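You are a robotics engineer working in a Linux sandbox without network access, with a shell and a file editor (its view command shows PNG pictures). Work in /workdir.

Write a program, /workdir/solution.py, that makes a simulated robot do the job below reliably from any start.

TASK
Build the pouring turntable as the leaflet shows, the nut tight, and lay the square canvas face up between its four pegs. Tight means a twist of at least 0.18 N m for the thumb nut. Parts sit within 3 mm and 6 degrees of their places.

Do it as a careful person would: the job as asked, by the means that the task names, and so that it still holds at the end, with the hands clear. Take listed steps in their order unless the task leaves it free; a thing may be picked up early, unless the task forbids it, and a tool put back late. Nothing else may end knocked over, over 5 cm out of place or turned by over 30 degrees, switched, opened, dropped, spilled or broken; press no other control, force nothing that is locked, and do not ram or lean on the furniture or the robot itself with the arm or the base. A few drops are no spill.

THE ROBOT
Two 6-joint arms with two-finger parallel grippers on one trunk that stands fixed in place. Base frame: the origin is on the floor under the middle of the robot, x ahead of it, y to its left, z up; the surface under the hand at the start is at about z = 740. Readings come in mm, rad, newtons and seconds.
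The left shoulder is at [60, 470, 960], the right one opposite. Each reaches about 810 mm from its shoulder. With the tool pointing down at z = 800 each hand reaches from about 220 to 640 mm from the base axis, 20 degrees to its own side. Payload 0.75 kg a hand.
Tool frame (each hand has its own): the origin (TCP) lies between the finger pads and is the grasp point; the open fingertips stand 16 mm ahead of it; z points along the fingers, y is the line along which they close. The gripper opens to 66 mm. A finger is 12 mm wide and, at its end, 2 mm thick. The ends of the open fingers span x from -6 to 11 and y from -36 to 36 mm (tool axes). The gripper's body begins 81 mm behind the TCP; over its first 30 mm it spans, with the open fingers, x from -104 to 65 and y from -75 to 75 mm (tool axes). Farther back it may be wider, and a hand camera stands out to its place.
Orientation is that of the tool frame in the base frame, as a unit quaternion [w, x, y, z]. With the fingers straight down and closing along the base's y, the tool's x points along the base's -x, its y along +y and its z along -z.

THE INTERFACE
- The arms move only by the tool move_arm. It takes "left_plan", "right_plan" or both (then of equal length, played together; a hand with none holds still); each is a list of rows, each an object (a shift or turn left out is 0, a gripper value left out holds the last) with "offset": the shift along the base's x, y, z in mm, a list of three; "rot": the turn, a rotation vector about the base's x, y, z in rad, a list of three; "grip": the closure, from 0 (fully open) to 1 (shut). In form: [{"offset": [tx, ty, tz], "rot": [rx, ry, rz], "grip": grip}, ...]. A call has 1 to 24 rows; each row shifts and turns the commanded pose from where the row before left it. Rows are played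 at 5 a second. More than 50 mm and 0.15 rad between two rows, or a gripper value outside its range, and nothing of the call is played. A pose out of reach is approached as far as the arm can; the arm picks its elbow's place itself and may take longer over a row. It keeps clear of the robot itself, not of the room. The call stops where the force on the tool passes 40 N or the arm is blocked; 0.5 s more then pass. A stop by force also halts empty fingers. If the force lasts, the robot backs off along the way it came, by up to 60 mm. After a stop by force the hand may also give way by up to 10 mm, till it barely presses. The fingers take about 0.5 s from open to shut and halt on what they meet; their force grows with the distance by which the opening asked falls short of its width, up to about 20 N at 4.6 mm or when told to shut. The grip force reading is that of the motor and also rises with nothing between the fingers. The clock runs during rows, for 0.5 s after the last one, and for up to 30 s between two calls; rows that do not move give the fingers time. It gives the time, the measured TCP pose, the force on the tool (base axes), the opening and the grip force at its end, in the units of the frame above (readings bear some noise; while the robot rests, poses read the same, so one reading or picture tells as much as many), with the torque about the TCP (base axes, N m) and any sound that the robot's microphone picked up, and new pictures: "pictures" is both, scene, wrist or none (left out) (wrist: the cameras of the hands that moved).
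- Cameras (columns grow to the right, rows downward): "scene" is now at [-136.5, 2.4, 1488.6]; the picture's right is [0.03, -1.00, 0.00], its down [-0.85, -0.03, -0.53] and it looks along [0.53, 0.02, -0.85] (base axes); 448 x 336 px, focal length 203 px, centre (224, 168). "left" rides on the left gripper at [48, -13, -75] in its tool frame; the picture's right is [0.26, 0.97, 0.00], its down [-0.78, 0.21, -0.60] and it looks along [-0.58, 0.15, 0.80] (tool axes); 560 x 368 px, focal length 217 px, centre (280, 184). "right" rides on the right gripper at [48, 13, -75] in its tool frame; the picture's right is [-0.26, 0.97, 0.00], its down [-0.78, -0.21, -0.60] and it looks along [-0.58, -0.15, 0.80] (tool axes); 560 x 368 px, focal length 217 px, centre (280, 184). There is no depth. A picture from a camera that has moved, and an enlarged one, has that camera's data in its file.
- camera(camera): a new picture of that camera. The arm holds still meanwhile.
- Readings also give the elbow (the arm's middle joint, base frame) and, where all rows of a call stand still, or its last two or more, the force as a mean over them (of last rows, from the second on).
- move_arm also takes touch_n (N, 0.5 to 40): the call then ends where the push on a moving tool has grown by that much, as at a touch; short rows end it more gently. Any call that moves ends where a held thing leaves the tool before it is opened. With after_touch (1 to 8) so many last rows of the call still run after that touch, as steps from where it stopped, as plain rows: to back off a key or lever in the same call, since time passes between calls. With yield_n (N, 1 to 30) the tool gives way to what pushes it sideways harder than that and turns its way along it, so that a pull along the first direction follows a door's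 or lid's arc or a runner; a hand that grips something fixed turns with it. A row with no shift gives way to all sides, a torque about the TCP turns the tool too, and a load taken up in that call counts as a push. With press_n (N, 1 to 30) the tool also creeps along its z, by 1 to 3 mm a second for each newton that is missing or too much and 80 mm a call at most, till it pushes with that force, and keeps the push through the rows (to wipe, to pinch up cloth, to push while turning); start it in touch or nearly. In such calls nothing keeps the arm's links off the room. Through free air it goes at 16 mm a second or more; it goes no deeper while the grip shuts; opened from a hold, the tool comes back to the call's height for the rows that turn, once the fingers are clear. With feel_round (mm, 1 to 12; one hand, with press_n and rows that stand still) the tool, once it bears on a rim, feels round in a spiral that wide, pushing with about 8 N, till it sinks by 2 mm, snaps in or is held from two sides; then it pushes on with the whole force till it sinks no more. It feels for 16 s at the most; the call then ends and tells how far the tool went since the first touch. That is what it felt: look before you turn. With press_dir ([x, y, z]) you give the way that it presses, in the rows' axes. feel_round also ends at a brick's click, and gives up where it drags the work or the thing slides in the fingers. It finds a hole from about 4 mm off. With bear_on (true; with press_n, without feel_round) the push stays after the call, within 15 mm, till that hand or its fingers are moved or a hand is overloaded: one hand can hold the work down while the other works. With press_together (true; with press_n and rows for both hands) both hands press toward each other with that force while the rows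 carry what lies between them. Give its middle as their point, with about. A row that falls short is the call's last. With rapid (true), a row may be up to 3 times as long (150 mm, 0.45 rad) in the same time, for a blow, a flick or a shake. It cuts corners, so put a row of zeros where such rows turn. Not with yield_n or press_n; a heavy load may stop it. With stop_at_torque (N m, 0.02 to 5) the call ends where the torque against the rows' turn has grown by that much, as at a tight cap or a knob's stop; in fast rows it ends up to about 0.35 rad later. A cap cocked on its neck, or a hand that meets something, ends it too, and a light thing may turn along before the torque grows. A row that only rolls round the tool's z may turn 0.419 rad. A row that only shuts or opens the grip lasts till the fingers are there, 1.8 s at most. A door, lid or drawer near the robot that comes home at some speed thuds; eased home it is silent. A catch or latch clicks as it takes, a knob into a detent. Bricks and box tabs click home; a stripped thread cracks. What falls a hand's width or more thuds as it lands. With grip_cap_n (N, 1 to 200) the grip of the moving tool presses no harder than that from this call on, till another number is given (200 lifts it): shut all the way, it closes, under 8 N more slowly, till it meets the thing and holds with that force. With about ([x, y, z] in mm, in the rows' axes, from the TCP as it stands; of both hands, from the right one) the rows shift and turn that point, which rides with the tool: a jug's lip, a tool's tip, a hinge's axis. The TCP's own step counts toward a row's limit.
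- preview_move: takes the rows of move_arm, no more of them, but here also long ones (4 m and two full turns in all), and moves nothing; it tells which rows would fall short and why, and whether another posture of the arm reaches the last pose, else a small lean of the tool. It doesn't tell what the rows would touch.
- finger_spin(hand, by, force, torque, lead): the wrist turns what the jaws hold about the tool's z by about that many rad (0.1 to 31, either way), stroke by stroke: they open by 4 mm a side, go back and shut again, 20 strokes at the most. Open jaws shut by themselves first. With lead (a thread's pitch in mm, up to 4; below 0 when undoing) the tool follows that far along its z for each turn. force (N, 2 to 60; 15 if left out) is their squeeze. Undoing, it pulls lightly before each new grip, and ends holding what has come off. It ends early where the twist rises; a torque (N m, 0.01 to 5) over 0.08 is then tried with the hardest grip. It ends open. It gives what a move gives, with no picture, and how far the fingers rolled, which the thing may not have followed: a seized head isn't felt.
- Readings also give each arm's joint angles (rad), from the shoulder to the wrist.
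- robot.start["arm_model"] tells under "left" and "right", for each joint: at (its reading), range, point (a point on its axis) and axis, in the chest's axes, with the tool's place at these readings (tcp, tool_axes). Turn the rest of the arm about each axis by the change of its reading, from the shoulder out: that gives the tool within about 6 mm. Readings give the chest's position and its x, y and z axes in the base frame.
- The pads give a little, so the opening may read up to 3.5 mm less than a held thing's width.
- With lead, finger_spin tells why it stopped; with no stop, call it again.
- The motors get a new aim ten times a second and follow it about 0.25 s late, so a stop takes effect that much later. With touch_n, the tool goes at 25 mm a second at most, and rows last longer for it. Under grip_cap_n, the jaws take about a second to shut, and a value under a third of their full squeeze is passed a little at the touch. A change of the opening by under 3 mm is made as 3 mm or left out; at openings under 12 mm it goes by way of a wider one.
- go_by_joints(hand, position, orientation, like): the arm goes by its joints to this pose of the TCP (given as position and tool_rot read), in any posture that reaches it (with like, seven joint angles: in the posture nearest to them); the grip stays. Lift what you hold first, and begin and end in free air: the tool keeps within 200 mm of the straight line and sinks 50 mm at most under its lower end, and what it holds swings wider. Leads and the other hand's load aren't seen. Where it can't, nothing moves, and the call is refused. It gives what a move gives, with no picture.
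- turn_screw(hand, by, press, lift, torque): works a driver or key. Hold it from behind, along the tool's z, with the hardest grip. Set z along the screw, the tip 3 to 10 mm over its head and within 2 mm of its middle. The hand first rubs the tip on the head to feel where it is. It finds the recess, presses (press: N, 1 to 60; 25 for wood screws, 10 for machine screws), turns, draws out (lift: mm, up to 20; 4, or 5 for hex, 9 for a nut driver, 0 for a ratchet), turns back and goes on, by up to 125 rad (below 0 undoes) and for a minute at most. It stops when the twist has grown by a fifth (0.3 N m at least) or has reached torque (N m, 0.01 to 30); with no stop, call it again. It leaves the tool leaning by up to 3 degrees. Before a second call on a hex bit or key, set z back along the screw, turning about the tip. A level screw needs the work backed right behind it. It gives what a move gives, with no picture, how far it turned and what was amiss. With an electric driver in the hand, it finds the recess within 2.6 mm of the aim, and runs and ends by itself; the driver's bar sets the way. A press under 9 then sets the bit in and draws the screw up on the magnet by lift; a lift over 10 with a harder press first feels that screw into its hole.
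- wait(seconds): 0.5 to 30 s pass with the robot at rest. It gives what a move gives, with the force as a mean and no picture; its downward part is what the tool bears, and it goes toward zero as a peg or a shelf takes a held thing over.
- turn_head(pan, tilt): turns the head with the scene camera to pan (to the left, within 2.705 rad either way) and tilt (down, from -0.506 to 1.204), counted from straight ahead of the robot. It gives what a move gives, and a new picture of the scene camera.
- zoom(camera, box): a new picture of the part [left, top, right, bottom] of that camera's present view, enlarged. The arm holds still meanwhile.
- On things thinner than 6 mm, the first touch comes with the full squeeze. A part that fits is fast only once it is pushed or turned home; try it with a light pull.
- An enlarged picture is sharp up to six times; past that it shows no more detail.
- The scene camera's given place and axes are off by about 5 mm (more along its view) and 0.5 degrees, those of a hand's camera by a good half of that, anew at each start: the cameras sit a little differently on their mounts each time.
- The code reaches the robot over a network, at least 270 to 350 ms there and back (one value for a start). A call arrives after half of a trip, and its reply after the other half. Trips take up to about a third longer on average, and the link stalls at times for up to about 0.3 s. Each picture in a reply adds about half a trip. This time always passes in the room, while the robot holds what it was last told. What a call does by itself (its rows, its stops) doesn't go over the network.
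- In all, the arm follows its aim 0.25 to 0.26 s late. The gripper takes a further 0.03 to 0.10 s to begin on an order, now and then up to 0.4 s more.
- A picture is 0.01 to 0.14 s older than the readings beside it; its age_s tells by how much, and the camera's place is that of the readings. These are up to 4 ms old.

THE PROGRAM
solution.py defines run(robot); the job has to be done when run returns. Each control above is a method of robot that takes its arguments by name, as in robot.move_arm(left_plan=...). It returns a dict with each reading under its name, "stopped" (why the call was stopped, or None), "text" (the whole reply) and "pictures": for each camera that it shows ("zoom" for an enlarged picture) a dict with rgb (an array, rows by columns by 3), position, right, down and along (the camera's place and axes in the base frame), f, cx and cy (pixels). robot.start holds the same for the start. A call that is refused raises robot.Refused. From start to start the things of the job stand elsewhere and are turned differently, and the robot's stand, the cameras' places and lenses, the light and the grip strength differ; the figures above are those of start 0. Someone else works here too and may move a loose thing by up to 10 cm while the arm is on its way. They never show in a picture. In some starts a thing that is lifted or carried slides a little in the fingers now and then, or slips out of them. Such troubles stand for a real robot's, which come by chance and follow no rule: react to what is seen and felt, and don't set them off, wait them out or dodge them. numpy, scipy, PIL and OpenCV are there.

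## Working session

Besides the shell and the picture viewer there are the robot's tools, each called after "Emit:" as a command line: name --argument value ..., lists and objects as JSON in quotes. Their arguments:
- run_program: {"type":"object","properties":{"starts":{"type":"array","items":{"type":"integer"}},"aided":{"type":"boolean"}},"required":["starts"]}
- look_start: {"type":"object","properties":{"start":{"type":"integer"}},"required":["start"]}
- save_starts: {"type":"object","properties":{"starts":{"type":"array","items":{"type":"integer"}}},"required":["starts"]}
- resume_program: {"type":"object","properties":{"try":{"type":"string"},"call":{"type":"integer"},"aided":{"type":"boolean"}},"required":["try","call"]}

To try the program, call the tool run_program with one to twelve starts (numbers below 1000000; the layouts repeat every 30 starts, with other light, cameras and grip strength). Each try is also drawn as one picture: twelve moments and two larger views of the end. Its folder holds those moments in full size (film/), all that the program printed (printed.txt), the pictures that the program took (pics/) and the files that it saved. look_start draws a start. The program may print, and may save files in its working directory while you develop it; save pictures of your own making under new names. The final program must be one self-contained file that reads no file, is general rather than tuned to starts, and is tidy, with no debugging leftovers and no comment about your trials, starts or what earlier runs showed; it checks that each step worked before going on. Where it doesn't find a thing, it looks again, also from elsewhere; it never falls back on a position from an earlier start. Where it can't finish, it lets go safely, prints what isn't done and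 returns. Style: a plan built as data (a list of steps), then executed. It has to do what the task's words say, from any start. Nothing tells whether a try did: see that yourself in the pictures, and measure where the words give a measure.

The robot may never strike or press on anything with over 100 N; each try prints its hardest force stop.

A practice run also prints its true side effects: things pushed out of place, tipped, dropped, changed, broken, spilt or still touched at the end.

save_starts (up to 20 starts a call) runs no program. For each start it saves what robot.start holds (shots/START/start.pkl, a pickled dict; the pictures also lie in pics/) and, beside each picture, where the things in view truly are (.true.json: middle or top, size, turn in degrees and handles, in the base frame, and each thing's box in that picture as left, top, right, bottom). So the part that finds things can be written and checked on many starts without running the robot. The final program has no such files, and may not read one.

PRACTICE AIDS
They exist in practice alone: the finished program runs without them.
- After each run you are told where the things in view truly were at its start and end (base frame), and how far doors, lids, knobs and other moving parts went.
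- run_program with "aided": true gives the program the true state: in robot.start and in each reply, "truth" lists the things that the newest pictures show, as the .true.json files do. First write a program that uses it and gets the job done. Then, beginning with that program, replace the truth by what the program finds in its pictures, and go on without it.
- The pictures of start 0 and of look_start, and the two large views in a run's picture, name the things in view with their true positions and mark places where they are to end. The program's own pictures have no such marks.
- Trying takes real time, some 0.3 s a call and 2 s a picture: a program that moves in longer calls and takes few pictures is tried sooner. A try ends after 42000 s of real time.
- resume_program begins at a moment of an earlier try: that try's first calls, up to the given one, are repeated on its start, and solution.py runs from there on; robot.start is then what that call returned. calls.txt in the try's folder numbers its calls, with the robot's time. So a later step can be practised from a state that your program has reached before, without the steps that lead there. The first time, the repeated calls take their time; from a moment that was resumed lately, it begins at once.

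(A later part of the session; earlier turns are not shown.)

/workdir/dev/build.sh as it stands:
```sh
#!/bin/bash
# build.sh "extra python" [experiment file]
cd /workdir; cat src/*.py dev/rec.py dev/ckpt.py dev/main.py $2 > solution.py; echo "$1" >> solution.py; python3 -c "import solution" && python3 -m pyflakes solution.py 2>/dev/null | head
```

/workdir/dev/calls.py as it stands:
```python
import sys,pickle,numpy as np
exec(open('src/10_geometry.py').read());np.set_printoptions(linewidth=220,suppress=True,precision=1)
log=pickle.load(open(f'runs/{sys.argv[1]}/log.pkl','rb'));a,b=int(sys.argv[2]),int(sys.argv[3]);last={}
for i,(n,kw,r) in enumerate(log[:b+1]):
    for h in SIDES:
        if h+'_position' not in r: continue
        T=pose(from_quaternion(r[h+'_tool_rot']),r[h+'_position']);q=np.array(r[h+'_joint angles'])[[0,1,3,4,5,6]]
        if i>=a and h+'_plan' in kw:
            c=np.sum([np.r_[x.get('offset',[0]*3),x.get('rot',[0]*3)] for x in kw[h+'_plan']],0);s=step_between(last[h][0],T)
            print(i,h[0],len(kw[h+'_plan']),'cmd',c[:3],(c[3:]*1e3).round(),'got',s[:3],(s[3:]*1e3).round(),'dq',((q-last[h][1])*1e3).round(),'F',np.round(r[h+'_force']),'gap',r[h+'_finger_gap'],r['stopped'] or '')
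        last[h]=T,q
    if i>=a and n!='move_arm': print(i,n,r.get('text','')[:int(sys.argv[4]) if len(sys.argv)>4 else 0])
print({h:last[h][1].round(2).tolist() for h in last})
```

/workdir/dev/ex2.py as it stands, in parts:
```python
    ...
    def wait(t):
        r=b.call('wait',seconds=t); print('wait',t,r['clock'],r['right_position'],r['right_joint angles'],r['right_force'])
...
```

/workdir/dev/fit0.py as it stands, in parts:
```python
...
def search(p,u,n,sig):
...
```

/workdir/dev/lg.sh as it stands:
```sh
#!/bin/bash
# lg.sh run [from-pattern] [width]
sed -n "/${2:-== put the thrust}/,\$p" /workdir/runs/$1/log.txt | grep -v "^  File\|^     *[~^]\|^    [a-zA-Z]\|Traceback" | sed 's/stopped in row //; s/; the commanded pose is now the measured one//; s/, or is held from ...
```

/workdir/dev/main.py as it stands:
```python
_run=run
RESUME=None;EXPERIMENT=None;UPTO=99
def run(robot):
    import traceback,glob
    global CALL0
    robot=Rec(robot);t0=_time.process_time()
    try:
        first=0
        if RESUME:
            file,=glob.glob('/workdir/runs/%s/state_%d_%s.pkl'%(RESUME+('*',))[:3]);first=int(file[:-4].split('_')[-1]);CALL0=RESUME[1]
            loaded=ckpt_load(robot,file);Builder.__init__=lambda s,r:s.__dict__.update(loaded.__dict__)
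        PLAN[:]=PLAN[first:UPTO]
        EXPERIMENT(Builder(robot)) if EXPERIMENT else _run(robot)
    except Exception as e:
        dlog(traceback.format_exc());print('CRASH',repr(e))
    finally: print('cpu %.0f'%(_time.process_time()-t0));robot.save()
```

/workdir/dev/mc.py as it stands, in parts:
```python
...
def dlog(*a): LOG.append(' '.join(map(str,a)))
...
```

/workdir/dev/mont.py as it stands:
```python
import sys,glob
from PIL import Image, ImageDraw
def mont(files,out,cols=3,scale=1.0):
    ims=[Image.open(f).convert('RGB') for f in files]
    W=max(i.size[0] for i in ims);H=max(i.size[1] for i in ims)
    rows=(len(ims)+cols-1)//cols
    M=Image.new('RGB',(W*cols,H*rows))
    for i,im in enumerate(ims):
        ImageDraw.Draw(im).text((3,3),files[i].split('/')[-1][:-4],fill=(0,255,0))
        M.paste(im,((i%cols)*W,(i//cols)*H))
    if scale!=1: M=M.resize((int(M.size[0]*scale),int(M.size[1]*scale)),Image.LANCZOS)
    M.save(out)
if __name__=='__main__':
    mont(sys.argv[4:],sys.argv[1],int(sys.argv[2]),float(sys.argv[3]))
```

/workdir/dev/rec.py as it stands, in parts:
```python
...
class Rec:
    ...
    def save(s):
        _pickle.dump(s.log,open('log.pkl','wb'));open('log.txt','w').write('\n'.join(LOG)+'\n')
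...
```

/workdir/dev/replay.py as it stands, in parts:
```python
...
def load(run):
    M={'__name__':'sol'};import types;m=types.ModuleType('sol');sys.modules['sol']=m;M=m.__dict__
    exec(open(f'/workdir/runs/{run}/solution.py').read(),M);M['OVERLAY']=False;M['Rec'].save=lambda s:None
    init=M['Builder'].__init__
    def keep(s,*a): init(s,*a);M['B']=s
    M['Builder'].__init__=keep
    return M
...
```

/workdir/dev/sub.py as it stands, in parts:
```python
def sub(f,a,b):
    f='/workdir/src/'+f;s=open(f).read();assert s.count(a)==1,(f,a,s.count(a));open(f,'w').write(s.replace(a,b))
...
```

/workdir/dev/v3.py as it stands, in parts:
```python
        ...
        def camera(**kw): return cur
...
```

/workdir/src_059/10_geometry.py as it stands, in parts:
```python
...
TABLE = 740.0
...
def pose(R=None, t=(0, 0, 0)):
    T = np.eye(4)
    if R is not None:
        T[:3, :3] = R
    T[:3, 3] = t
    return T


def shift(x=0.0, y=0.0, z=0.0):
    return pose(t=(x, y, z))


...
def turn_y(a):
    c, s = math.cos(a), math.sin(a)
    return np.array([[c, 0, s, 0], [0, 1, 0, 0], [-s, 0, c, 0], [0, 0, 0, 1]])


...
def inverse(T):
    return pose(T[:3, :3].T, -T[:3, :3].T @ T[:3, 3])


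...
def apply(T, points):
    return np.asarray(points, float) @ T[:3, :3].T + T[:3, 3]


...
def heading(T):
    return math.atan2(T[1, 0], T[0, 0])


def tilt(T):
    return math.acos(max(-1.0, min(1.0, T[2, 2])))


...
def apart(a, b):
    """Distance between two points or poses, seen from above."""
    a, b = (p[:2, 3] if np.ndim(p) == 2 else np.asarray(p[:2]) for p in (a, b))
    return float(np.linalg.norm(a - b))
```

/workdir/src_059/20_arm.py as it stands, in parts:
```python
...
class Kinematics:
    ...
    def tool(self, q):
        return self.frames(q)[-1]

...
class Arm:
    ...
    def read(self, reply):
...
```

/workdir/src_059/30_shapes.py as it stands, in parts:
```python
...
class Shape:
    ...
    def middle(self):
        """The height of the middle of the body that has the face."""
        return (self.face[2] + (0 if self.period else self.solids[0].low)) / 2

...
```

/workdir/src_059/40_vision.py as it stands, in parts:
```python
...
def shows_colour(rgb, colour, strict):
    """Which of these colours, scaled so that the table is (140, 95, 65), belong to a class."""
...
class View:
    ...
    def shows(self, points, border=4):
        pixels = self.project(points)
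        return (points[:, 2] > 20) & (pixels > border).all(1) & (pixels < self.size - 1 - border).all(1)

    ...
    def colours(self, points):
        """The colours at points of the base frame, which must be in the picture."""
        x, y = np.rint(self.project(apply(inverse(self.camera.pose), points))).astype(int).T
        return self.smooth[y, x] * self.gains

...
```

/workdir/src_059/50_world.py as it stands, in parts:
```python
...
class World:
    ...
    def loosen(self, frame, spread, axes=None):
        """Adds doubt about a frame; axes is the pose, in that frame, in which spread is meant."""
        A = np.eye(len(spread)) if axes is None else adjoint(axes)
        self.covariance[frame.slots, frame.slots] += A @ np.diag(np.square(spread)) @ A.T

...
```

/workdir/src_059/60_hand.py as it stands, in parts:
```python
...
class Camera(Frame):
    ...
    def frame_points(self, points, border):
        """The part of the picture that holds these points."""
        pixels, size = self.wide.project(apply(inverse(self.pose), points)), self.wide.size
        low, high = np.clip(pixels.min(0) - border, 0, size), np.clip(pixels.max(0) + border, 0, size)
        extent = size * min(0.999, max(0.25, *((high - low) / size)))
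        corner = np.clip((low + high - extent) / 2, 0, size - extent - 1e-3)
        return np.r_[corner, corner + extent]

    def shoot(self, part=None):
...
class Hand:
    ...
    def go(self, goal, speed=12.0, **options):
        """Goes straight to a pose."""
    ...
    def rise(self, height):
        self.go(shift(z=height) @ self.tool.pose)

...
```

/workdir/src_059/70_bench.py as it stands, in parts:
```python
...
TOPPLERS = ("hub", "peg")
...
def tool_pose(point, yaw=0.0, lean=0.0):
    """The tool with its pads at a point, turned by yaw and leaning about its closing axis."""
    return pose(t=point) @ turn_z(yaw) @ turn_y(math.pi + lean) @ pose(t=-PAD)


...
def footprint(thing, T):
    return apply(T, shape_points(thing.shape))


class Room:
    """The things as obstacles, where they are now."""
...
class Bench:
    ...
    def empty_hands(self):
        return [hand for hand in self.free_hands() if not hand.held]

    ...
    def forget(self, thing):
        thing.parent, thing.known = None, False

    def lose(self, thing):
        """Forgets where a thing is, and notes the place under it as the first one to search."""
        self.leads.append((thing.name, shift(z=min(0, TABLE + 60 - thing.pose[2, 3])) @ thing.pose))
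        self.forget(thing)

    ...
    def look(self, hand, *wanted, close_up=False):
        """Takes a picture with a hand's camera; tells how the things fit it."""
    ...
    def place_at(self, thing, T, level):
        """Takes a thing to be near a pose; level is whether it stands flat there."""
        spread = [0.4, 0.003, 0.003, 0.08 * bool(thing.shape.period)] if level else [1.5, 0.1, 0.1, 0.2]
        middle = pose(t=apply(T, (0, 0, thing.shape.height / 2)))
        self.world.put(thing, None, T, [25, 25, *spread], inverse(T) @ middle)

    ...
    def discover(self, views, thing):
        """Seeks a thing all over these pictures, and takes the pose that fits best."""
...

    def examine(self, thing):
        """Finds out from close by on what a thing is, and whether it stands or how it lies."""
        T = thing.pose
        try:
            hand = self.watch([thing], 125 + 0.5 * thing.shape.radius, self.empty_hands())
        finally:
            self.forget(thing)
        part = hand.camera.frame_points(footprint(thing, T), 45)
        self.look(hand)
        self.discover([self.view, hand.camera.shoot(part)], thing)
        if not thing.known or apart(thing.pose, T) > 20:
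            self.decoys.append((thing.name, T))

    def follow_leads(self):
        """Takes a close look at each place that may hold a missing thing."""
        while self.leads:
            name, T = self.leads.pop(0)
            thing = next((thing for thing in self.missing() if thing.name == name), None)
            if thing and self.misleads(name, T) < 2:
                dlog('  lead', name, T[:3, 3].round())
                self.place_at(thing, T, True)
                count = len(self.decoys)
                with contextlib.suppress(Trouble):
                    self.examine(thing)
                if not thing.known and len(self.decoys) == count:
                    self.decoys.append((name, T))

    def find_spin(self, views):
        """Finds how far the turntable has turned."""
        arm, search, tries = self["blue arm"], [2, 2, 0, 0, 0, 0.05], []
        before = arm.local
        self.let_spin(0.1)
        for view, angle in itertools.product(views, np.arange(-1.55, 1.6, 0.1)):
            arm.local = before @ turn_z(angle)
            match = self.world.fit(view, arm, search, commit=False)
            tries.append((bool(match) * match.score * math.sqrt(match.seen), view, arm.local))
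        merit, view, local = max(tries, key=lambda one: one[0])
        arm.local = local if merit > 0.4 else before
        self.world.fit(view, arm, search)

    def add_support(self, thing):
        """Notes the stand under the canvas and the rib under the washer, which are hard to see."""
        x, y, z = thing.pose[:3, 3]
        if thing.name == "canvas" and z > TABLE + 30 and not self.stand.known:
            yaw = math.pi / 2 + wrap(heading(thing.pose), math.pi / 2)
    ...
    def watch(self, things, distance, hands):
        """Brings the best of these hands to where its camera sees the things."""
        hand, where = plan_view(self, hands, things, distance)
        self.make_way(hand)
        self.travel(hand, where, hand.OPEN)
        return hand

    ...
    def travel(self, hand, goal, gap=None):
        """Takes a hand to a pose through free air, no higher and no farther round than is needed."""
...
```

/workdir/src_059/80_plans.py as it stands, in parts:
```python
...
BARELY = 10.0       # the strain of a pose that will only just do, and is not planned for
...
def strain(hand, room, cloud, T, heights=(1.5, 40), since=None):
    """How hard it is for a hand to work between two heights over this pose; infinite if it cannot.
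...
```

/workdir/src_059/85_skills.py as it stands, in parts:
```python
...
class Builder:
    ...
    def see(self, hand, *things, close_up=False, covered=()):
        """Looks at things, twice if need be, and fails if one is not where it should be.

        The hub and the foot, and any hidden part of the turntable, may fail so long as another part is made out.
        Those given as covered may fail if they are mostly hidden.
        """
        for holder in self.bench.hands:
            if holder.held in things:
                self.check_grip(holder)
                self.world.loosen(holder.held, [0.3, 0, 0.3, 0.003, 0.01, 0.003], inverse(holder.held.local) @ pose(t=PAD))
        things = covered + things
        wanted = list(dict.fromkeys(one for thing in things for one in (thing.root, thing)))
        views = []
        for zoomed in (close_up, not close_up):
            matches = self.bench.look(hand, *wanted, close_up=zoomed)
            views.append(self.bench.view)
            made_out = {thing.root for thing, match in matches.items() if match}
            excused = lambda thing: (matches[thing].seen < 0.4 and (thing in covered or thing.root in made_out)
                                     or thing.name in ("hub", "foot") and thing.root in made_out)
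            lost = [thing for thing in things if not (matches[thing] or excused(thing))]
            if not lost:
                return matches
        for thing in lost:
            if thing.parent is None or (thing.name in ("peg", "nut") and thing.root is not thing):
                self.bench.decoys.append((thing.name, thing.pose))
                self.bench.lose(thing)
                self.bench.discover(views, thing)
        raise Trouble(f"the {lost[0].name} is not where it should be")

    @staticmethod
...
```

```bash
cd /workdir && python3 - <<'E'
exec(open('/workdir/dev/sub.py').read())
sub('70_bench.py','''        if not thing.known or apart(thing.pose, T) > 20:
            self.decoys.append((thing.name, T))
''','''        if not thing.known or apart(thing.pose, T) > 20:
            self.decoys.append((thing.name, T))
        if stops and self.stop_rolling(hand, thing):
            self.examine(thing, stops - 1)

    def stop_rolling(self, hand, thing):
        """If a round part has fallen over and rolls, sets the fingertips in its path; tells whether it did."""
        if hand.held or not (thing.known and thing.name in TOPPLERS and tilt(thing.pose) > 0.4):
            return False
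        places = []
        for _ in range(2):
            self.world.loosen(thing, [1, 12, 1, 0.06, 0.02, 0])
            if not self.look(hand, thing)[thing]:
                return False
            places.append(apply(thing.pose, (0, 0, thing.shape.middle))[:2])
        step, room, cloud = places[1] - places[0], Room(self.world), hand.cloud(0)
        dlog('   rolls', places, step)
        if np.linalg.norm(step) < 1.2:
            return False
        reach = step / np.linalg.norm(step) * (thing.shape.radius + 8)
        for count, lean, yaw in itertools.product((8, 6, 4), (0.2, -0.2, 0.5, -0.5), (0, 0.8, -0.8, 1.6, -1.6)):
            stop = np.clip(places[1] + reach + count * step, (200, -548), (790, 548))
            T = tool_pose((*stop, TABLE + 10), heading(hand.tool.pose @ turn_y(math.pi)) + yaw, lean)
            if strain(hand, room, cloud, T) < BARELY:
                dlog('   block', stop, count, lean, yaw)
                self.travel(hand, shift(z=30) @ T, 0)
                hand.go(T, speed=20)
                self.robot.wait(seconds=count + 2)
                thing.local = shift(*(stop - reach - places[1])) @ thing.local
                self.world.loosen(thing, [5, 5, 5, 0.2, 0.1, 0])
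                hand.rise(45)
                return True
        return False
''')
sub('70_bench.py','''    def examine(self, thing):''','''    def examine(self, thing, stops=3):''')
sub('85_skills.py','''                self.bench.discover(views, thing)
        raise''','''                self.bench.discover(views, thing)
                self.bench.stop_rolling(hand, thing)
        raise''')
E
grep -n "def shift" -A3 src/10_geometry.py; grep -n "def heading" -A4 src/10_geometry.py; ls runs/060_start92/state_* runs/055_start44/state_*; dev/build.sh "RESUME=('060_start92',469)"
```

```text
45:def shift(x=0.0, y=0.0, z=0.0):
46-    return pose(t=(x, y, z))
47-
48-
105:def heading(T):
106-    return math.atan2(T[1, 0], T[0, 0])
107-
108-
109-def tilt(T):
runs/055_start44/state_0_0.pkl
runs/055_start44/state_103_3.pkl
runs/055_start44/state_125_4.pkl
runs/055_start44/state_172_5.pkl
runs/055_start44/state_224_6.pkl
runs/055_start44/state_24_1.pkl
runs/055_start44/state_258_7.pkl
runs/055_start44/state_291_8.pkl
runs/055_start44/state_467_9.pkl
runs/055_start44/state_515_10.pkl
runs/055_start44/state_548_11.pkl
runs/055_start44/state_560_11.pkl
runs/055_start44/state_576_11.pkl
runs/055_start44/state_60_2.pkl
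runs/055_start44/state_619_12.pkl
runs/055_start44/state_632_12.pkl
runs/055_start44/state_643_12.pkl
runs/055_start44/state_686_12.pkl
runs/055_start44/state_732_12.pkl
runs/055_start44/state_774_12.pkl
runs/060_start92/state_0_0.pkl
runs/060_start92/state_104_3.pkl
runs/060_start92/state_129_4.pkl
runs/060_start92/state_164_5.pkl
runs/060_start92/state_194_6.pkl
runs/060_start92/state_229_7.pkl
runs/060_start92/state_24_1.pkl
runs/060_start92/state_293_8.pkl
runs/060_start92/state_470_9.pkl
runs/060_start92/state_512_10.pkl
runs/060_start92/state_545_11.pkl
runs/060_start92/state_581_12.pkl
runs/060_start92/state_61_2.pkl
runs/060_start92/state_637_12.pkl
runs/060_start92/state_679_12.pkl
runs/060_start92/state_725_12.pkl
runs/060_start92/state_770_12.pkl
runs/060_start92/state_816_12.pkl
```

```bash
cd /workdir && dev/build.sh "RESUME=('060_start92',470);UPTO=13"
```

```text
(no output)
```

Emit:
resume_program --try "runs/060_start92" --call 470 --aided true

```text
start 92: the program ran to its end; ended at 1486 s after 342 calls; force stops 0; side effects: spin peg4 on the floor; picture: runs/061_start92/film.png
truly, at the start (base frame, mm): spindle foot middle [515.0, 95.0, 771.0], turned -102.0 degrees; thrust bearing middle [390.0, 299.0, 745.0], turned 8.0 degrees; turntable hub middle [310.0, 244.0, 765.0], turned -131.0 degrees; blue cross arm middle [369.0, -142.0, 747.0], turned -90.0 degrees; pink cross arm middle [296.0, -191.0, 747.0], turned -92.0 degrees; steel washer middle [610.0, -69.0, 757.0], turned -101.0 degrees; canvas peg middle [456.0, -74.0, 763.0], turned -96.0 degrees; canvas peg middle [450.0, -129.0, 763.0], turned -96.0 degrees; canvas peg middle [444.0, -183.0, 763.0], turned -96.0 degrees; canvas peg middle [456.0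, -376.0, 759.0], turned -152.0 degrees; square blank canvas middle [520.0, 285.0, 788.0], turned -96.0 degrees; thumb nut middle [599.0, -123.0, 753.0], turned -101.0 degrees; canvas stand block middle [520.0, 285.0, 760.0], turned -96.0 degrees; peg block middle [447.0, -156.0, 748.0], turned -96.0 degrees; washer board middle [604.0, -98.0, 748.0], turned -101.0 degrees
truly, at the end (base frame, mm): spindle foot middle [299.0, 49.0, 771.0], turned -97.0 degrees; blue cross arm middle [300.0, 49.0, 816.0], turned 17.0 degrees; pink cross arm middle [300.0, 50.0, 816.0], turned 107.0 degrees; canvas peg middle [276.0, 128.0, 830.0], turned -97.0 degrees; canvas peg middle [221.0, 25.0, 830.0], turned -122.0 degrees; square blank canvas middle [520.0, 285.0, 788.0], turned -96.0 degrees; thumb nut middle [299.0, 49.0, 830.0], turned 8.0 degrees; canvas stand block middle [520.0, 285.0, 760.0], turned -96.0 degrees; peg block middle [445.0, -157.0, 748.0], turned -96.0 degrees
Trying to put a peg into the second hole of the pink arm: no peg is to be found.
Trying to put a peg into the second hole of the pink arm: no peg is to be found.
Trying to put a peg into the second hole of the pink arm: no peg is to be found.
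Trying to put a peg into the second hole of the pink arm: no peg is to be found.
Trying to put a peg into the second hole of the pink arm: no peg is to be found.
Trying to put a peg into the second hole of the pink arm: no peg is to be found.
Not done: put a peg into the second hole of the pink arm
cpu 72
```

```bash
cd /workdir; head -14 runs/061_start92/log.txt | cut -c1-220; cat > dev/roll.py <<'E'
import pickle,sys
log=pickle.load(open(f'runs/{sys.argv[1]}/log.pkl','rb'))
for i,(n,k,r) in list(enumerate(log))[int(sys.argv[2]):int(sys.argv[3])]:
    t=r.get('truth') or []
    t=t.get('things',t) if isinstance(t,dict) else t
    x=[([round(c) for c in q['centre']],q['yaw'],q.get('tilt')) for q in t if q['name']=='canvas peg' and q['centre'][2]<762] if r.get('pictures') else ''
    print(i,n,r.get('clock'),r.get('right_position'),x)
E
python3 dev/roll.py 061_start92 0 22
```

```text
== put a peg into the first hole of the blue arm peg
#2 pic1 right: 
  merit 0.61 tilt 90
  discover peg [ 462. -437.  756.] (1.6,16.3,1.4) (0, 0):0.36 (0, 1):0.33 (0, 2):0.61 (0, 3):0.34
#4 pic3 right: *peg! 0.21/0.8(0.4,27.2,1.4)
move peg right 1.93 lean 0.45
#7 pic4 right: *peg 0.68/0.8(-0.8,4.0,0.2)
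#10 pic5 right: *peg 0.55/1.0(-0.8,3.9,0.1)
   left [-0.21 -0.2   0.64]
#18 pic6 right: *foot! 0.00/0.0(-2.2,2.2,0.1), *blue arm 0.80/2.7(-2.7,2.8,-0.3), *peg 0.72/1.4(-3.2,3.7,-0.0)
#22 pic7 right: *foot! 0.00/0.0(-2.2,2.3,0.0), *blue arm 0.76/2.2(-2.7,3.0,-0.3), *peg 0.71/0.4(-2.8,3.7,0.4)
   lower 1 | 12.4 e0.2 F4 | 10.4 e0.7 F5 | 8.2 e1.1 F4 | 7.7 e1.1 F5 | 5.6 e2.1 F7
#32 pic8 right: *foot! 0.00/0.0(-2.4,2.4,0.1), *blue arm 0.70/3.2(-2.2,2.9,-0.9), *peg 0.79/0.8(-1.7,2.8,0.6)
   entered [ 0.3  -0.06  9.35] tilt 0.06 rotor 0.060
0 start 765.1 [331.3, -459.1, 986.0] 
1 move_arm 770.3 [475.2, -368.7, 831.3] 
2 camera None None [([461, -461, 755], 178.0, 103)]
3 zoom None None [([461, -472, 754], 170.0, 127)]
4 camera None None [([462, -483, 754], 170.0, 127)]
5 move_arm 775.9 [474.0, -368.3, 828.5] 
6 move_arm 781.1 [450.9, -119.8, 821.7] 
7 camera None None [([464, -525, 754], 170.0, 127)]
8 move_arm 782.7 [449.0, -120.1, 813.2] 
9 move_arm 783.9 [448.5, -119.1, 789.6] 
10 camera None None [([464, -540, 754], 170.0, 127)]
11 move_arm 785.6 [448.6, -118.0, 785.9] 
12 move_arm 786.7 [451.3, -117.9, 784.3] 
13 move_arm 787.7 [448.6, -119.9, 778.7] 
14 move_arm 788.7 [449.7, -118.5, 779.1] 
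15 move_arm 790.6 [449.9, -118.4, 779.1] 
16 move_arm 792.5 [449.1, -119.5, 812.4] 
17 move_arm 797.5 [375.1, 82.1, 881.6] 
18 zoom None None [([172, -432, 14], 66.0, 127)]
19 move_arm 799.1 [369.5, 84.2, 863.6] 
20 move_arm 800.6 [367.1, 80.7, 855.0] 
21 move_arm 801.7 [370.6, 82.5, 858.3] 
```

```bash
cd /workdir && cat src/40_vision.py
```

```text
# ---------------------------------------------------------------- pictures

def camera_pose(picture):
    u, _, v = np.linalg.svd(np.array([picture["right"], picture["down"], picture["along"]], float).T)
    return pose(u @ v, picture["position"])


METALS = ("grey", "brass")     # they mirror, so their colour may fail


def shows_colour(rgb, colour, strict):
    """Which of these colours, scaled so that the table is (140, 95, 65), belong to a class."""
    r, g, b = np.moveaxis(np.log(np.maximum(rgb, 2)), -1, 0)
    red, warm, light = r - g, g - b, np.log(np.maximum(rgb.mean(-1), 2) / 100)
    wide = 0.17 if strict else 0.23
    neutral, golden = (np.abs(red - 0.05) < wide) & (np.abs(warm) < wide), warm - red > 0.45
    bright = light - 2.5 * (red - 0.35)
    return {"dark": lambda: (neutral | (light < -1)) & (light < (-0.25 if strict else 0.5)),
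            "grey": lambda: neutral & (light > (-0.3 if strict else -1.0)),
            "white": lambda: neutral & (light > (0.3 if strict else 0.0)),
            "blue": lambda: red + warm < -0.4,
            "pink": lambda: red - warm > 0.5,
            "yellow": lambda: golden & (warm > np.where(bright > 0, 0.95, 2.05)) if strict else golden,
            "brass": lambda: golden & (bright < 0.1) if strict else warm - red > 0.2,
            "wood": lambda: (warm - red > (0.12 if strict else 0.06)) & (red > 0.1)}[colour]()


class View:
    """A picture together with the frame of the camera that took it."""

    def __init__(self, picture, camera):
        self.camera, self.rgb = camera, np.asarray(picture["rgb"], np.float32)
        self.focal, self.centre = picture["f"], np.array([picture["cx"], picture["cy"]]) - 0.5
        self.size = np.array(self.rgb.shape[1::-1])
        self.smooth = cv2.GaussianBlur(self.rgb, (0, 0), 0.8)
        self.cache, self.gains = {}, np.ones(3)

    def project(self, points):
        """Pixels of points that are given in the camera's frame."""
        return self.centre + self.focal * points[:, :2] / np.maximum(points[:, 2:], 1.0)

    def shows(self, points, border=4):
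        pixels = self.project(points)
        return (points[:, 2] > 20) & (pixels > border).all(1) & (pixels < self.size - 1 - border).all(1)

    def is_near(self, T):
        return np.linalg.norm(T[:3, 3] - self.camera.pose[:3, 3]) < 215

    def colours(self, points):
        """The colours at points of the base frame, which must be in the picture."""
        x, y = np.rint(self.project(apply(inverse(self.camera.pose), points))).astype(int).T
        return self.smooth[y, x] * self.gains

    def slopes(self, blur):
        if blur not in self.cache:
            image = cv2.GaussianBlur(self.rgb, (0, 0), blur) * blur / 8
            gx, gy = cv2.Sobel(image, -1, 1, 0), cv2.Sobel(image, -1, 0, 1)
            self.cache[blur] = np.dstack([(gx * gx).sum(2), (gx * gy).sum(2), (gy * gy).sum(2)])
        return self.cache[blur]

    def edge_support(self, pixels, normals, blur):
        """How well each set of pixels lies on edges that run across the normals."""
        x, y = np.moveaxis(np.clip(np.rint(pixels), 0, self.size - 1).astype(int), -1, 0)
        g = self.slopes(blur)[y, x]
        across = (g * np.c_[normals[:, 0] ** 2, 2 * normals.prod(1), normals[:, 1] ** 2]).sum(-1)
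        along = g[..., 0] + g[..., 2] - across
        strength = np.maximum(np.sqrt(np.abs(across)) - np.sqrt(np.abs(along)), 0)
        return (strength / (strength + 6)).mean(-1)

    def nearest_edges(self, pixels, normals, spread):
        """The distance along each normal to the likeliest edge, and its weight."""
        steps = np.arange(-int(3 * spread + 3), int(3 * spread + 3) + 0.1, 0.5)
        tangents = np.c_[normals[:, 1], -normals[:, 0]]
        profile = 0
        for aside in (-1.5, 0, 1.5):
            at = ((pixels + aside * tangents)[:, None] + steps[:, None] * normals[:, None]).astype(np.float32)
            profile = profile + cv2.remap(self.smooth, at[..., 0], at[..., 1], cv2.INTER_LINEAR,
                                          borderMode=cv2.BORDER_REPLICATE) / 3
        slope = np.linalg.norm(profile[:, 2:] - profile[:, :-2], axis=2)
        a, b, c = slope[:, :-2], slope[:, 1:-1], slope[:, 2:]
        peak = (b >= a) & (b > c) & (b > 2)
        distance = steps[2:-2] + 0.25 * (a - c) / np.minimum(a - 2 * b + c, -1e-6) * peak
        weight = peak * b / (b + 6) * np.exp(-0.5 * (distance / spread) ** 2)
        best = np.arange(len(pixels)), weight.argmax(1)
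        return distance[best], weight[best]
```

```bash
cd /workdir && python3 - <<'E'
exec(open('/workdir/dev/sub.py').read())
s=open('src/70_bench.py').read()
a=s.index('    def examine(self'); b=s.index('    def follow_leads')
s=s[:a]+'''    def examine(self, thing):
        """Finds out from close by on what a thing is, and whether it stands or how it lies."""
        T = thing.pose
        try:
            for _ in range(4):
                hand = self.watch([thing], 125 + 0.5 * thing.shape.radius, self.empty_hands())
                if not self.stop_rolling(hand, thing):
                    break
                T = thing.pose
        finally:
            self.forget(thing)
        part = hand.camera.frame_points(footprint(thing, T), 45)
        self.look(hand)
        self.discover([self.view, hand.camera.shoot(part)], thing)
        if not thing.known or apart(thing.pose, T) > 20:
            self.decoys.append((thing.name, T))

    def find_rolling(self, hand, near):
        """Where a peg near this pose is that keeps on moving, and its step from picture to picture; else None."""
        spots = hand.camera.shoot().yellow_spots(near)
        for _ in range(2):
            self.robot.wait(seconds=0.5)
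            earlier, spots = spots, hand.camera.shoot().yellow_spots(near)
            steps = [min((spot - other for other in earlier), key=np.linalg.norm) for spot in spots if earlier]
            moving = [(spot, step) for spot, step in zip(spots, steps) if 2 < np.linalg.norm(step) < 30]
            dlog('   spots', np.array(spots).round().tolist(), moving)
            if not moving:
                return None
        return max(moving, key=lambda one: np.linalg.norm(one[1]))

    def stop_rolling(self, hand, peg):
        """If a peg has fallen over and rolls away, sets the fingertips in its path; tells whether it did."""
        rolling = peg.name == "peg" and not hand.held and self.find_rolling(hand, peg.pose)
        if not rolling:
            return False
        (spot, step), room, cloud = rolling, Room(self.world, [peg]), hand.cloud(0)
        reach, facing = 22 * step / np.linalg.norm(step), heading(hand.tool.pose @ turn_y(math.pi))
        self.place_at(peg, shift(*spot, TABLE), True)
        for count, lean, yaw in itertools.product((6, 5, 4), (0.2, -0.2, 0.5, -0.5), (0, 0.8, -0.8, 1.6, -1.6)):
            stop = np.clip(spot + reach + count * step, (200, -548), (790, 548))
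            T = tool_pose((*stop, TABLE + 10), facing + yaw, lean)
            if strain(hand, room, cloud, T) < BARELY:
                dlog('   block', stop, count, lean, yaw)
                self.travel(hand, shift(z=35) @ T, 0)
                hand.go(T, speed=20)
                self.robot.wait(seconds=8)
                self.place_at(peg, shift(*(stop - reach), TABLE), True)
                hand.rise(45)
                return True
        return False

'''+s[b:]
open('src/70_bench.py','w').write(s)
sub('40_vision.py','''    def slopes(self, blur):''','''    def yellow_spots(self, near):
        """The middles of the yellow patches of a peg's size on the table round this pose."""
        x, y = np.mgrid[-150:150, -150:150] + near[:2, 3, None, None]
        points = np.c_[x.ravel(), y.ravel(), np.full(x.size, TABLE + 14)]
        yellow = self.shows(apply(inverse(self.camera.pose), points))
        yellow[yellow] = shows_colour(self.colours(points[yellow]), "yellow", True)
        _, _, stats, middles = cv2.connectedComponentsWithStats(yellow.reshape(x.shape).astype(np.uint8))
        return [middle[::-1] + (x[0, 0], y[0, 0]) for middle, area in zip(middles, stats[:, 4]) if 250 < area < 2500]

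    def slopes(self, blur):''')
sub('85_skills.py','''                self.bench.lose(thing)
                self.bench.discover(views, thing)
                self.bench.stop_rolling(hand, thing)
''','''                rolled = thing.parent is None and self.bench.stop_rolling(hand, thing)
                self.bench.lose(thing)
                self.bench.discover([] if rolled else views, thing)
''')
E
grep -n "^TABLE" src/*.py; dev/build.sh "RESUME=('060_start92',470);UPTO=13"
```

```text
src/10_geometry.py:15:TABLE = 740.0
```

Emit:
resume_program --try "runs/060_start92" --call 470 --aided true

```text
start 92: the program ran to its end; ended at 1182 s after 252 calls; force stops 0; side effects: none; picture: runs/062_start92/film.png
truly, at the start (base frame, mm): spindle foot middle [515.0, 95.0, 771.0], turned -102.0 degrees; thrust bearing middle [390.0, 299.0, 745.0], turned 8.0 degrees; turntable hub middle [310.0, 244.0, 765.0], turned -131.0 degrees; blue cross arm middle [369.0, -142.0, 747.0], turned -90.0 degrees; pink cross arm middle [296.0, -191.0, 747.0], turned -92.0 degrees; steel washer middle [610.0, -69.0, 757.0], turned -101.0 degrees; canvas peg middle [456.0, -74.0, 763.0], turned -96.0 degrees; canvas peg middle [450.0, -129.0, 763.0], turned -96.0 degrees; canvas peg middle [444.0, -183.0, 763.0], turned -96.0 degrees; canvas peg middle [456.0, -376.0, 759.0], turned -152.0 degrees; square blank canvas middle [520.0, 285.0, 788.0], turned -96.0 degrees; thumb nut middle [599.0, -123.0, 753.0], turned -101.0 degrees; canvas stand block middle [520.0, 285.0, 760.0], turned -96.0 degrees; peg block middle [447.0, -156.0, 748.0], turned -96.0 degrees; washer board middle [604.0, -98.0, 748.0], turned -101.0 degrees
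truly, at the end (base frame, mm): spindle foot middle [299.0, 49.0, 771.0], turned -97.0 degrees; blue cross arm middle [300.0, 51.0, 816.0], turned 15.0 degrees; pink cross arm middle [300.0, 50.0, 816.0], turned 104.0 degrees; canvas peg middle [280.0, 129.0, 830.0], turned -99.0 degrees; canvas peg middle [220.0, 30.0, 830.0], turned -125.0 degrees; canvas peg middle [320.0, -29.0, 830.0], turned -96.0 degrees; square blank canvas middle [520.0, 285.0, 788.0], turned -96.0 degrees; thumb nut middle [299.0, 50.0, 830.0], turned 6.0 degrees; peg block middle [445.0, -158.0, 748.0], turned -96.0 degrees; washer board middle [602.0, -95.0, 748.0], turned -100.0 degrees; canvas stand block middle [520.0, 285.0, 760.0], turned -96.0 degrees; leaflet middle [765.0, -39.0, 873.0], turned -93.0 degrees
Trying to put a peg into the second hole of the pink arm: the right hand was stopped: stopped in row 1 (right hand): the arm was blocked (hand on something outside); the commanded pose is now the measured one.
Trying to put a peg into the second hole of the pink arm: the right hand was stopped: stopped in row 1 (right hand): the arm was blocked (hand on something outside); the commanded pose is now the measured one.
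The turntable is built and the canvas lies on it.
cpu 56
```

```bash
cd /workdir && head -10 runs/062_start92/log.txt | cut -c1-260; python3 dev/roll.py 062_start92 0 28; dev/lg.sh 062_start92 "== put a peg into the second hole of the pink" 240 | grep -v "scene:"
```

```text
== put a peg into the first hole of the blue arm peg
   spots [[465.0, -475.0]] [(array([ 465.11, -475.49]), array([  1.86, -18.63]))]
   spots [[466.0, -485.0]] [(array([ 465.99, -485.28]), array([ 0.87, -9.79]))]
   block [ 473.19 -548.  ] 6 0.2 0
   spots [[469.0, -525.0]] []
#17 pic6 right: 
  merit 0.65 tilt 128
  discover peg [ 471. -511.  766.] (4.5,4.5,1.0) (0, 0):0.47 (0, 1):0.50 (0, 2):0.26 (0, 3):0.65
move peg right 1.94 lean 0.45
#21 pic8 right: *peg 0.71/0.9(-0.7,4.2,0.2)
0 start 765.1 [331.3, -459.1, 986.0] 
1 move_arm 771.0 [475.2, -368.6, 831.5] 
2 camera None None [([461, -462, 755], 176.0, 109)]
3 wait 772.8 [474.8, -368.4, 830.9] 
4 camera None None [([461, -479, 754], 170.0, 127)]
5 wait 774.6 [474.5, -368.4, 830.6] 
6 camera None None [([462, -488, 754], 170.0, 127)]
7 move_arm 776.9 [473.4, -368.1, 829.1] 
8 move_arm 779.5 [476.7, -551.5, 800.5] 
9 move_arm 780.8 [477.1, -551.5, 762.2] 
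10 wait 789.6 [477.1, -551.4, 761.4] 
11 move_arm 791.6 [476.2, -551.4, 806.6] 
12 move_arm 793.6 [476.8, -551.9, 807.3] 
13 move_arm 796.3 [489.4, -533.5, 833.1] 
14 camera None None [([465, -531, 754], 169.0, 127)]
15 wait 798.1 [489.2, -533.6, 833.2] 
16 camera None None [([465, -531, 754], 169.0, 127)]
17 camera None None [([465, -531, 754], 169.0, 127)]
18 zoom None None [([465, -531, 754], 169.0, 127)]
19 move_arm 810.2 [487.0, -533.6, 833.7] 
20 move_arm 815.1 [449.6, -120.7, 821.8] 
21 camera None None [([465, -531, 754], 169.0, 127)]
22 move_arm 816.8 [448.5, -120.3, 811.9] 
23 move_arm 818.1 [449.3, -116.3, 791.3] 
24 move_arm 819.1 [450.1, -117.0, 789.8] 
25 camera None None [([465, -531, 754], 169.0, 127)]
26 move_arm 820.9 [448.1, -118.6, 784.0] 
27 move_arm 821.9 [448.2, -118.8, 780.8] 
== put a peg into the second hole of the pink arm peg
   spots [[471.0, -525.0]] []
#151 pic31 right: 
  merit 0.63 tilt 128
  discover peg [ 471. -511.  767.] (4.4,4.5,2.0) (0, 0):0.39 (0, 1):0.48 (0, 2):0.29 (0, 3):0.63
move peg right 0.57 lean 1.91
#155 pic33 right: *peg 0.74/0.8(3.8,4.6,2.0)
#158 STOPPED 1 (right hand): the arm was blocked (hand on something outside)
!! TROUBLE the right hand was stopped: 1 (right hand): the arm was blocked (hand on something outside)
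== recover
== put a peg into the second hole of the pink arm peg
   spots [[471.0, -524.0]] []
#172 pic40 right: 
  merit 0.65 tilt 128
  discover peg [ 471. -511.  767.] (4.7,4.8,1.6) (0, 0):0.36 (0, 1):0.46 (0, 2):0.28 (0, 3):0.65
move peg right 0.57 lean 1.91
#176 pic42 right: *peg 0.74/1.1(3.9,4.7,1.6)
#183 STOPPED 1 (right hand): the arm was blocked (hand on something outside)
!! TROUBLE the right hand was stopped: 1 (right hand): the arm was blocked (hand on something outside)
== recover
== put a peg into the second hole of the pink arm peg
   spots [[470.0, -524.0]] []
#197 pic49 right: 
  merit 0.63 tilt 128
  discover peg [ 471. -511.  767.] (4.3,4.9,1.3) (0, 0):0.37 (0, 1):0.46 (0, 2):0.29 (0, 3):0.63
move peg right 0.61 lean 1.91
#201 pic51 right: *peg 0.66/1.0(3.8,5.2,1.5)
#204 pic52 right: *peg 0.61/1.0(4.0,5.3,1.2)
   left [-0.13  0.75 -0.18]
#210 pic53 right: *peg 0.65/0.9(3.9,6.8,0.3)
pass [420.   0. 960.] [0.66 0.79 1.62 2.16 1.46 0.61] 2.45
#215 pic54 left: *peg 0.71/1.0(-0.4,5.1,0.3)
#219 pic55 left: *peg 0.72/1.0(-0.4,4.1,1.1)
   left [ 0.26 -0.22  0.19]
#230 pic56 left: *foot! 0.00/0.0(-0.9,4.0,-0.3), *pink arm 0.78/0.5(-1.7,3.2,-0.2), *peg 0.74/1.0(-0.7,3.2,0.6)
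#232 pic57 left: *foot! 0.00/0.0(-0.9,3.9,-0.3), *pink arm 0.76/1.2(-1.8,3.1,-0.1), *peg 0.73/0.4(-0.8,3.5,0.7)
   lower 3 | 13.2 e0.4 F3 | 11.1 e0.5 F3 | 9.2 e0.8 F3 | 7.4 e1.2 F6 | 4.2 e0.8 F6 | 2.0 e1.4 F7 | 1.2 e1.7 F8
#243 pic58 left: *foot! 0.00/0.0(-0.8,4.0,-0.3), *pink arm 0.69/2.0(-0.6,2.9,-1.0), *peg 0.70/0.7(-0.3,3.7,0.2)
   entered [-0.9   0.19  6.38] tilt 0.08 rotor 0.065
   push [ 1.52  1.05 -1.25] [ 3.3 -6.9 26.6]
#251 pic59 left: *foot! 0.00/0.0(-0.9,4.0,-0.3), *pink arm 0.70/1.2(-1.7,3.2,-0.0)
#252 pic60 left: *peg 0.59/0.5(-0.6,3.7,0.3)
   gauge peg [0.59 0.59 0.59 0.   0.  ] [-0.37  0.06  0.04] (-0.6,3.4,0.0)
```

```bash
cd /workdir && python3 dev/calls.py 062_start92 153 160 | cut -c1-220; python3 dev/calls.py 062_start92 176 184 | cut -c1-220; python3 dev/calls.py 062_start92 199 208 | cut -c1-220; python3 - <<'E'
import pickle
log=pickle.load(open('runs/062_start92/log.pkl','rb'))
print(log[158][2]['text'][:700])
E
ls runs/062_start92/film; python3 dev/mont.py /tmp/m.png 3 1.0 runs/062_start92/ov033.jpg runs/062_start92/ov042.jpg runs/062_start92/ov052.jpg
```

```text
153 r 2 cmd [0 0 0] [0. 0. 0.] got [-0.7  0.1 -1.4] [ 2.  2. -0.] dq [ 0.  2.  2.  2. -4. -2.] F [-0.  0.  2.] gap 43.0 
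154 r 18 cmd [-25.9  11.8  13.2] [  298.   113. -1628.] got [-19.4  44.3  13.4] [  202.   140. -1541.] dq [ -43.  -61.   80.  365.   51. 1273.] F [11. 12. -0.] gap 43.0 
155 camera 
156 r 4 cmd [-10.2 -14.3 -19.5] [-19.  37. -30.] got [-0.6 -2.3 -6.1] [-24.   5. -11.] dq [  3.   8.   5. -23. -21.  28.] F [ 5. 22. 14.] gap 43.0 
157 r 2 cmd [  6.  -11.6   6.5] [-34. -37.  10.] got [ 0.7 -0.7 -1.1] [-8. -6. -1.] dq [  2.   0.   4.  -5. -12.   3.] F [ 6. 25.  9.] gap 43.0 
158 r 1 cmd [ 0.7 -6.4 -0.1] [-14.  -8.  -1.] got [-0.5  1.1 -0.1] [1. 4. 3.] dq [ 3.  2. -2. -3.  5.  2.] F [-1.  1.  0.] gap 43.0 stopped in row 1 (right hand): the arm was blocked (hand on something outside); the comm
159 l 1 cmd [ 1.1 -0.3 -0. ] [ 0.  2. -0.] got [-0.1  0.1  0. ] [0. 0. 0.] dq [0. 0. 0. 0. 0. 0.] F [-2.  0. -2.] gap 46.5 
160 r 1 cmd [-0.   0.3  0.1] [-1. -0.  1.] got [ 0.1 -0.1  0.1] [ 0. -3. -0.] dq [0. 0. 0. 0. 0. 0.] F [0. 1. 1.] gap 43.0 
{'left': [0.05, -0.27, 2.1, 0.08, 1.27, 0.07], 'right': [-0.19, 0.49, 1.8, 0.26, 0.93, 1.17]}
176 camera 
177 r 3 cmd [ -9.3 -15.8 -16.6] [-11.  36. -30.] got [-0.4 -0.6 -2.1] [-6.  0. -3.] dq [  1.   2.   6.  -9. -10.   7.] F [ 5. 21. 14.] gap 43.0 
178 r 2 cmd [  3.2 -12.9   3.3] [-40. -22.   5.] got [ 0.1 -1.9 -2.6] [-20.  -0.  -3.] dq [  6.   4.   0. -21. -12.  19.] F [ 4. 25.  8.] gap 43.0 
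179 r 1 cmd [-1.8 -4.5 -2. ] [-6. -0.  3.] got [ 0.3  0.2 -0.9] [-6. -1.  8.] dq [ 1.  1.  1. -3. -4. -5.] F [6. 0. 1.] gap 43.0 
180 r 6 cmd [ -9.6 -27.6 -32.1] [ 37.  30. -94.] got [ -3.3   3.1 -23. ] [ 41.  16. -14.] dq [-10.  55.   7.  52. -33. -40.] F [-4. 17. 12.] gap 43.0 
181 r 3 cmd [  3.5 -18.8   2.8] [-42. -34. -17.] got [ 0.9 -1.3 -2.3] [-14. -12.   0.] dq [  3.   1.   7.  -9. -23.   7.] F [-4. 24.  6.] gap 43.0 
182 r 1 cmd [-1.9 -7.2 -2.6] [-14.  -1.  -7.] got [ 0.  -1.  -1.6] [-10.   1.   2.] dq [  2.   0.   2. -10.  -7.   5.] F [-4. 27. 10.] gap 43.0 
183 r 1 cmd [ 3.  -6.9  3.8] [-15. -20.  -5.] got [ 0.6  0.6 -1.5] [-10.  -5.   2.] dq [  5.   2.   2.  -7. -10.   5.] F [ 0.  1. -2.] gap 43.0 stopped in row 1 (right hand): the arm was blocked (hand on something outsid
184 l 1 cmd [-0.4  0.1 -0.8] [0. 2. 0.] got [-0.1  0.2  0. ] [0. 0. 0.] dq [0. 0. 0. 0. 0. 0.] F [ 1. -0.  1.] gap 46.5 
{'left': [0.05, -0.27, 2.1, 0.08, 1.27, 0.07], 'right': [-0.19, 0.55, 1.82, 0.28, 0.85, 1.14]}
199 r 2 cmd [0 0 0] [0. 0. 0.] got [-2.7 -0.6 -1.5] [ 4. 10. -2.] dq [-2.  1.  3.  0.  3. -2.] F [-4.  1.  2.] gap 43.0 
200 r 23 cmd [-20.2  18.   13.8] [ 279. -136. 1470.] got [-21.1  19.9   6.9] [ 268. -135. 1474.] dq [ -101.   -38.    65.   362.    54. -1806.] F [ 9. -1. -4.] gap 43.0 
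201 camera 
202 r 2 cmd [ -4.    0.8 -16.4] [ 8. 25.  2.] got [-1.9  0.  -7.2] [3. 6. 1.] dq [ -2.  16.   5.   1. -10.  -5.] F [-0.  0.  3.] gap 43.0 
203 r 2 cmd [  0.2   0.9 -23.1] [ 4. -1.  5.] got [ -0.5   1.  -23.4] [9. 8. 5.] dq [  0.  56.   0.  19. -46. -28.] F [-1.  1.  3.] gap 43.0 
204 camera 
205 r 1 cmd [ 1.3 -0.4 -4.1] [-2. -6. -2.] got [ 2.7 -0.4 -4.6] [ -0. -14.  -5.] dq [ -1.  10.   0.  13. -22. -11.] F [1. 1. 3.] gap 43.0 
206 r 1 cmd [-1.   0.3 -3.9] [1. 5. 2.] got [-0.7 -0.1 -3.2] [ 0. -1.  6.] dq [ 0.  7.  3.  0. -9. -7.] F [ 2. -1.  3.] gap 43.0 
207 r 1 cmd [-0.4  0.4 -2. ] [2. 2. 1.] got [-0.4 -0.2 -2.5] [-0.  3. -1.] dq [ 0.  5.  0.  1. -4. -2.] F [ 0. -0.  4.] gap 43.0 
208 r 2 cmd [0 0 0] [0. 0. 0.] got [-1.7  0.5 -0.4] [2. 7. 2.] dq [-2.  2.  0. -1.  7.  0.] F [-2.  0.  5.] gap 26.5 
{'left': [0.05, -0.27, 2.1, 0.08, 1.27, 0.07], 'right': [-0.26, 0.58, 1.81, 0.31, 0.86, -2.02]}
clock: 1013.5
left_position: [335.3, 442.4, 990.4]
left_tool_rot: [0.021, -0.023, 0.999, -0.037]
left_force: [0.9, -0.5, 0.1]
left_torque: [-0.02, -0.03, -0.02]
left_finger_gap: 46.5
left_grip_force: 0.1
left_joint angles: [0.049, -0.272, 0.0, 2.098, 0.075, 1.272, 0.073]
left_elbow: [37.1, 471.1, 1264.7]
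right_position: [468.5, -505.8, 804.2]
right_tool_rot: [-0.081, 0.683, 0.722, 0.07]
right_force: [-1.2, 0.8, 0.2]
right_torque: [-0.08, -0.03, -0.02]
right_finger_gap: 43.0
right_grip_force: 0.0
right_joint angles: [-0.187, 0.492, 0.0, 1.796, 0.257, 0.934, 1.166]
right_elbow: [251.1, -505.8, 1195.8]
right joints allow a turn about the tool's z of: [1.745, -4.189]
chest position: [0.2, -0.0, 
00_763s.png
01_810s.png
02_857s.png
03_857s.png
04_902s.png
05_950s.png
06_1005s.png
07_1024s.png
08_1071s.png
09_1071s.png
10_1128s.png
11_1182s.png
```

View /workdir/runs/062_start92/film.png

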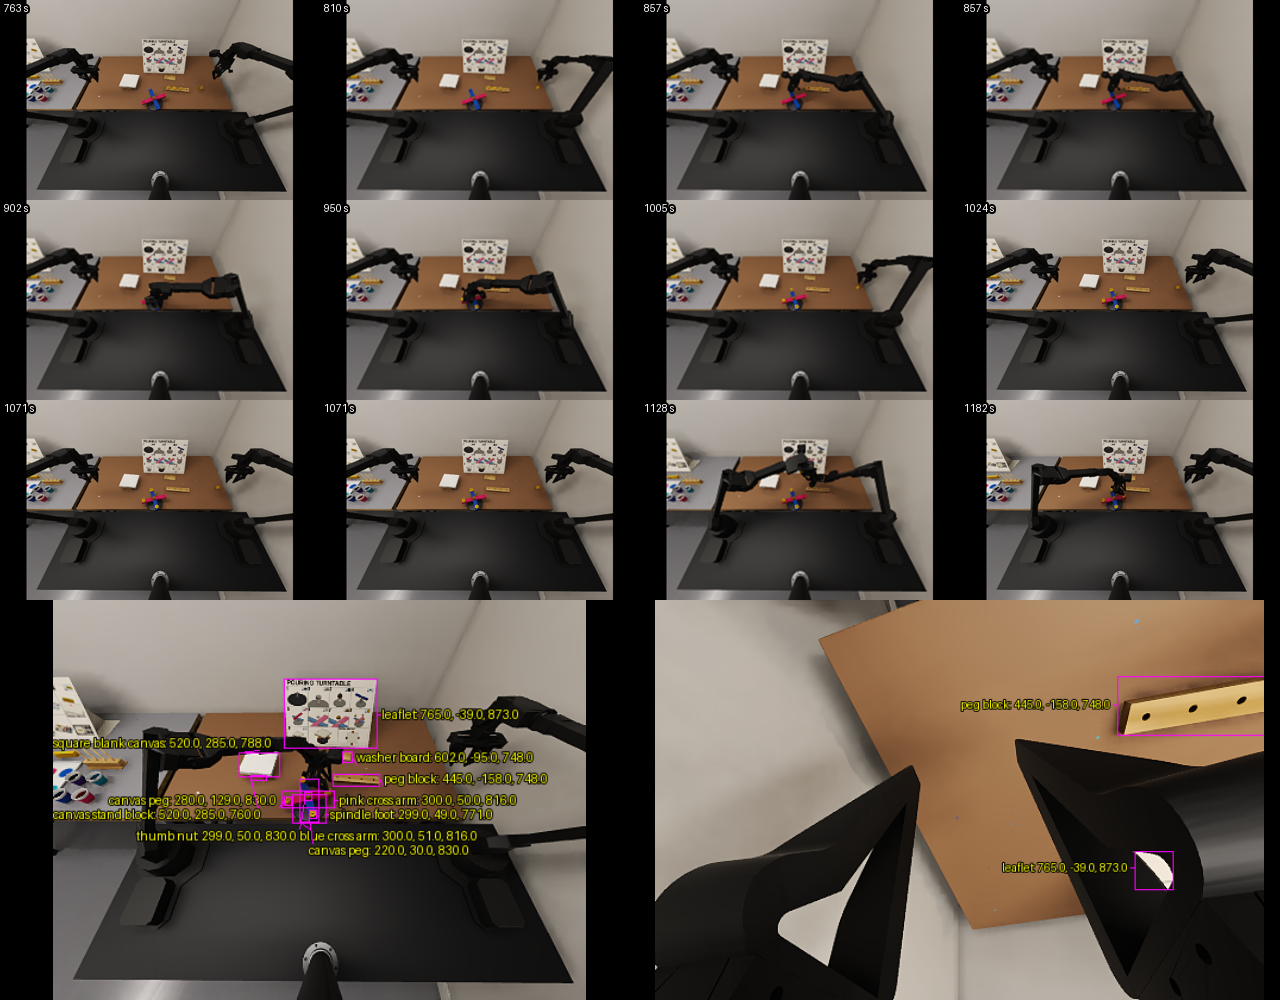

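```bash
cd /workdir && python3 - <<'E'
import glob,re
from PIL import Image, ImageDraw
best={}
for f in sorted(glob.glob('runs/0[3-6]*_start*/pics/000_scene.png')):
    n=int(re.search(r'start(\d+)',f).group(1)); best.setdefault(n%30,f)
print(sorted(best))
W=Image.new('RGB',(336*5,190*4))
for i,k in enumerate(sorted(best)):
    im=Image.open(best[k]).convert('RGB').crop((0,0,448,253)).resize((336,190)); ImageDraw.Draw(im).text((3,3),str(k),fill=(0,255,0)); W.paste(im,(336*(i%5),190*(i//5)))
W.save('/tmp/m.png')
E
```

```text
[0, 1, 2, 3, 4, 5, 6, 7, 8, 9, 10, 11, 12, 13, 14, 15, 16, 17, 18, 19]
```

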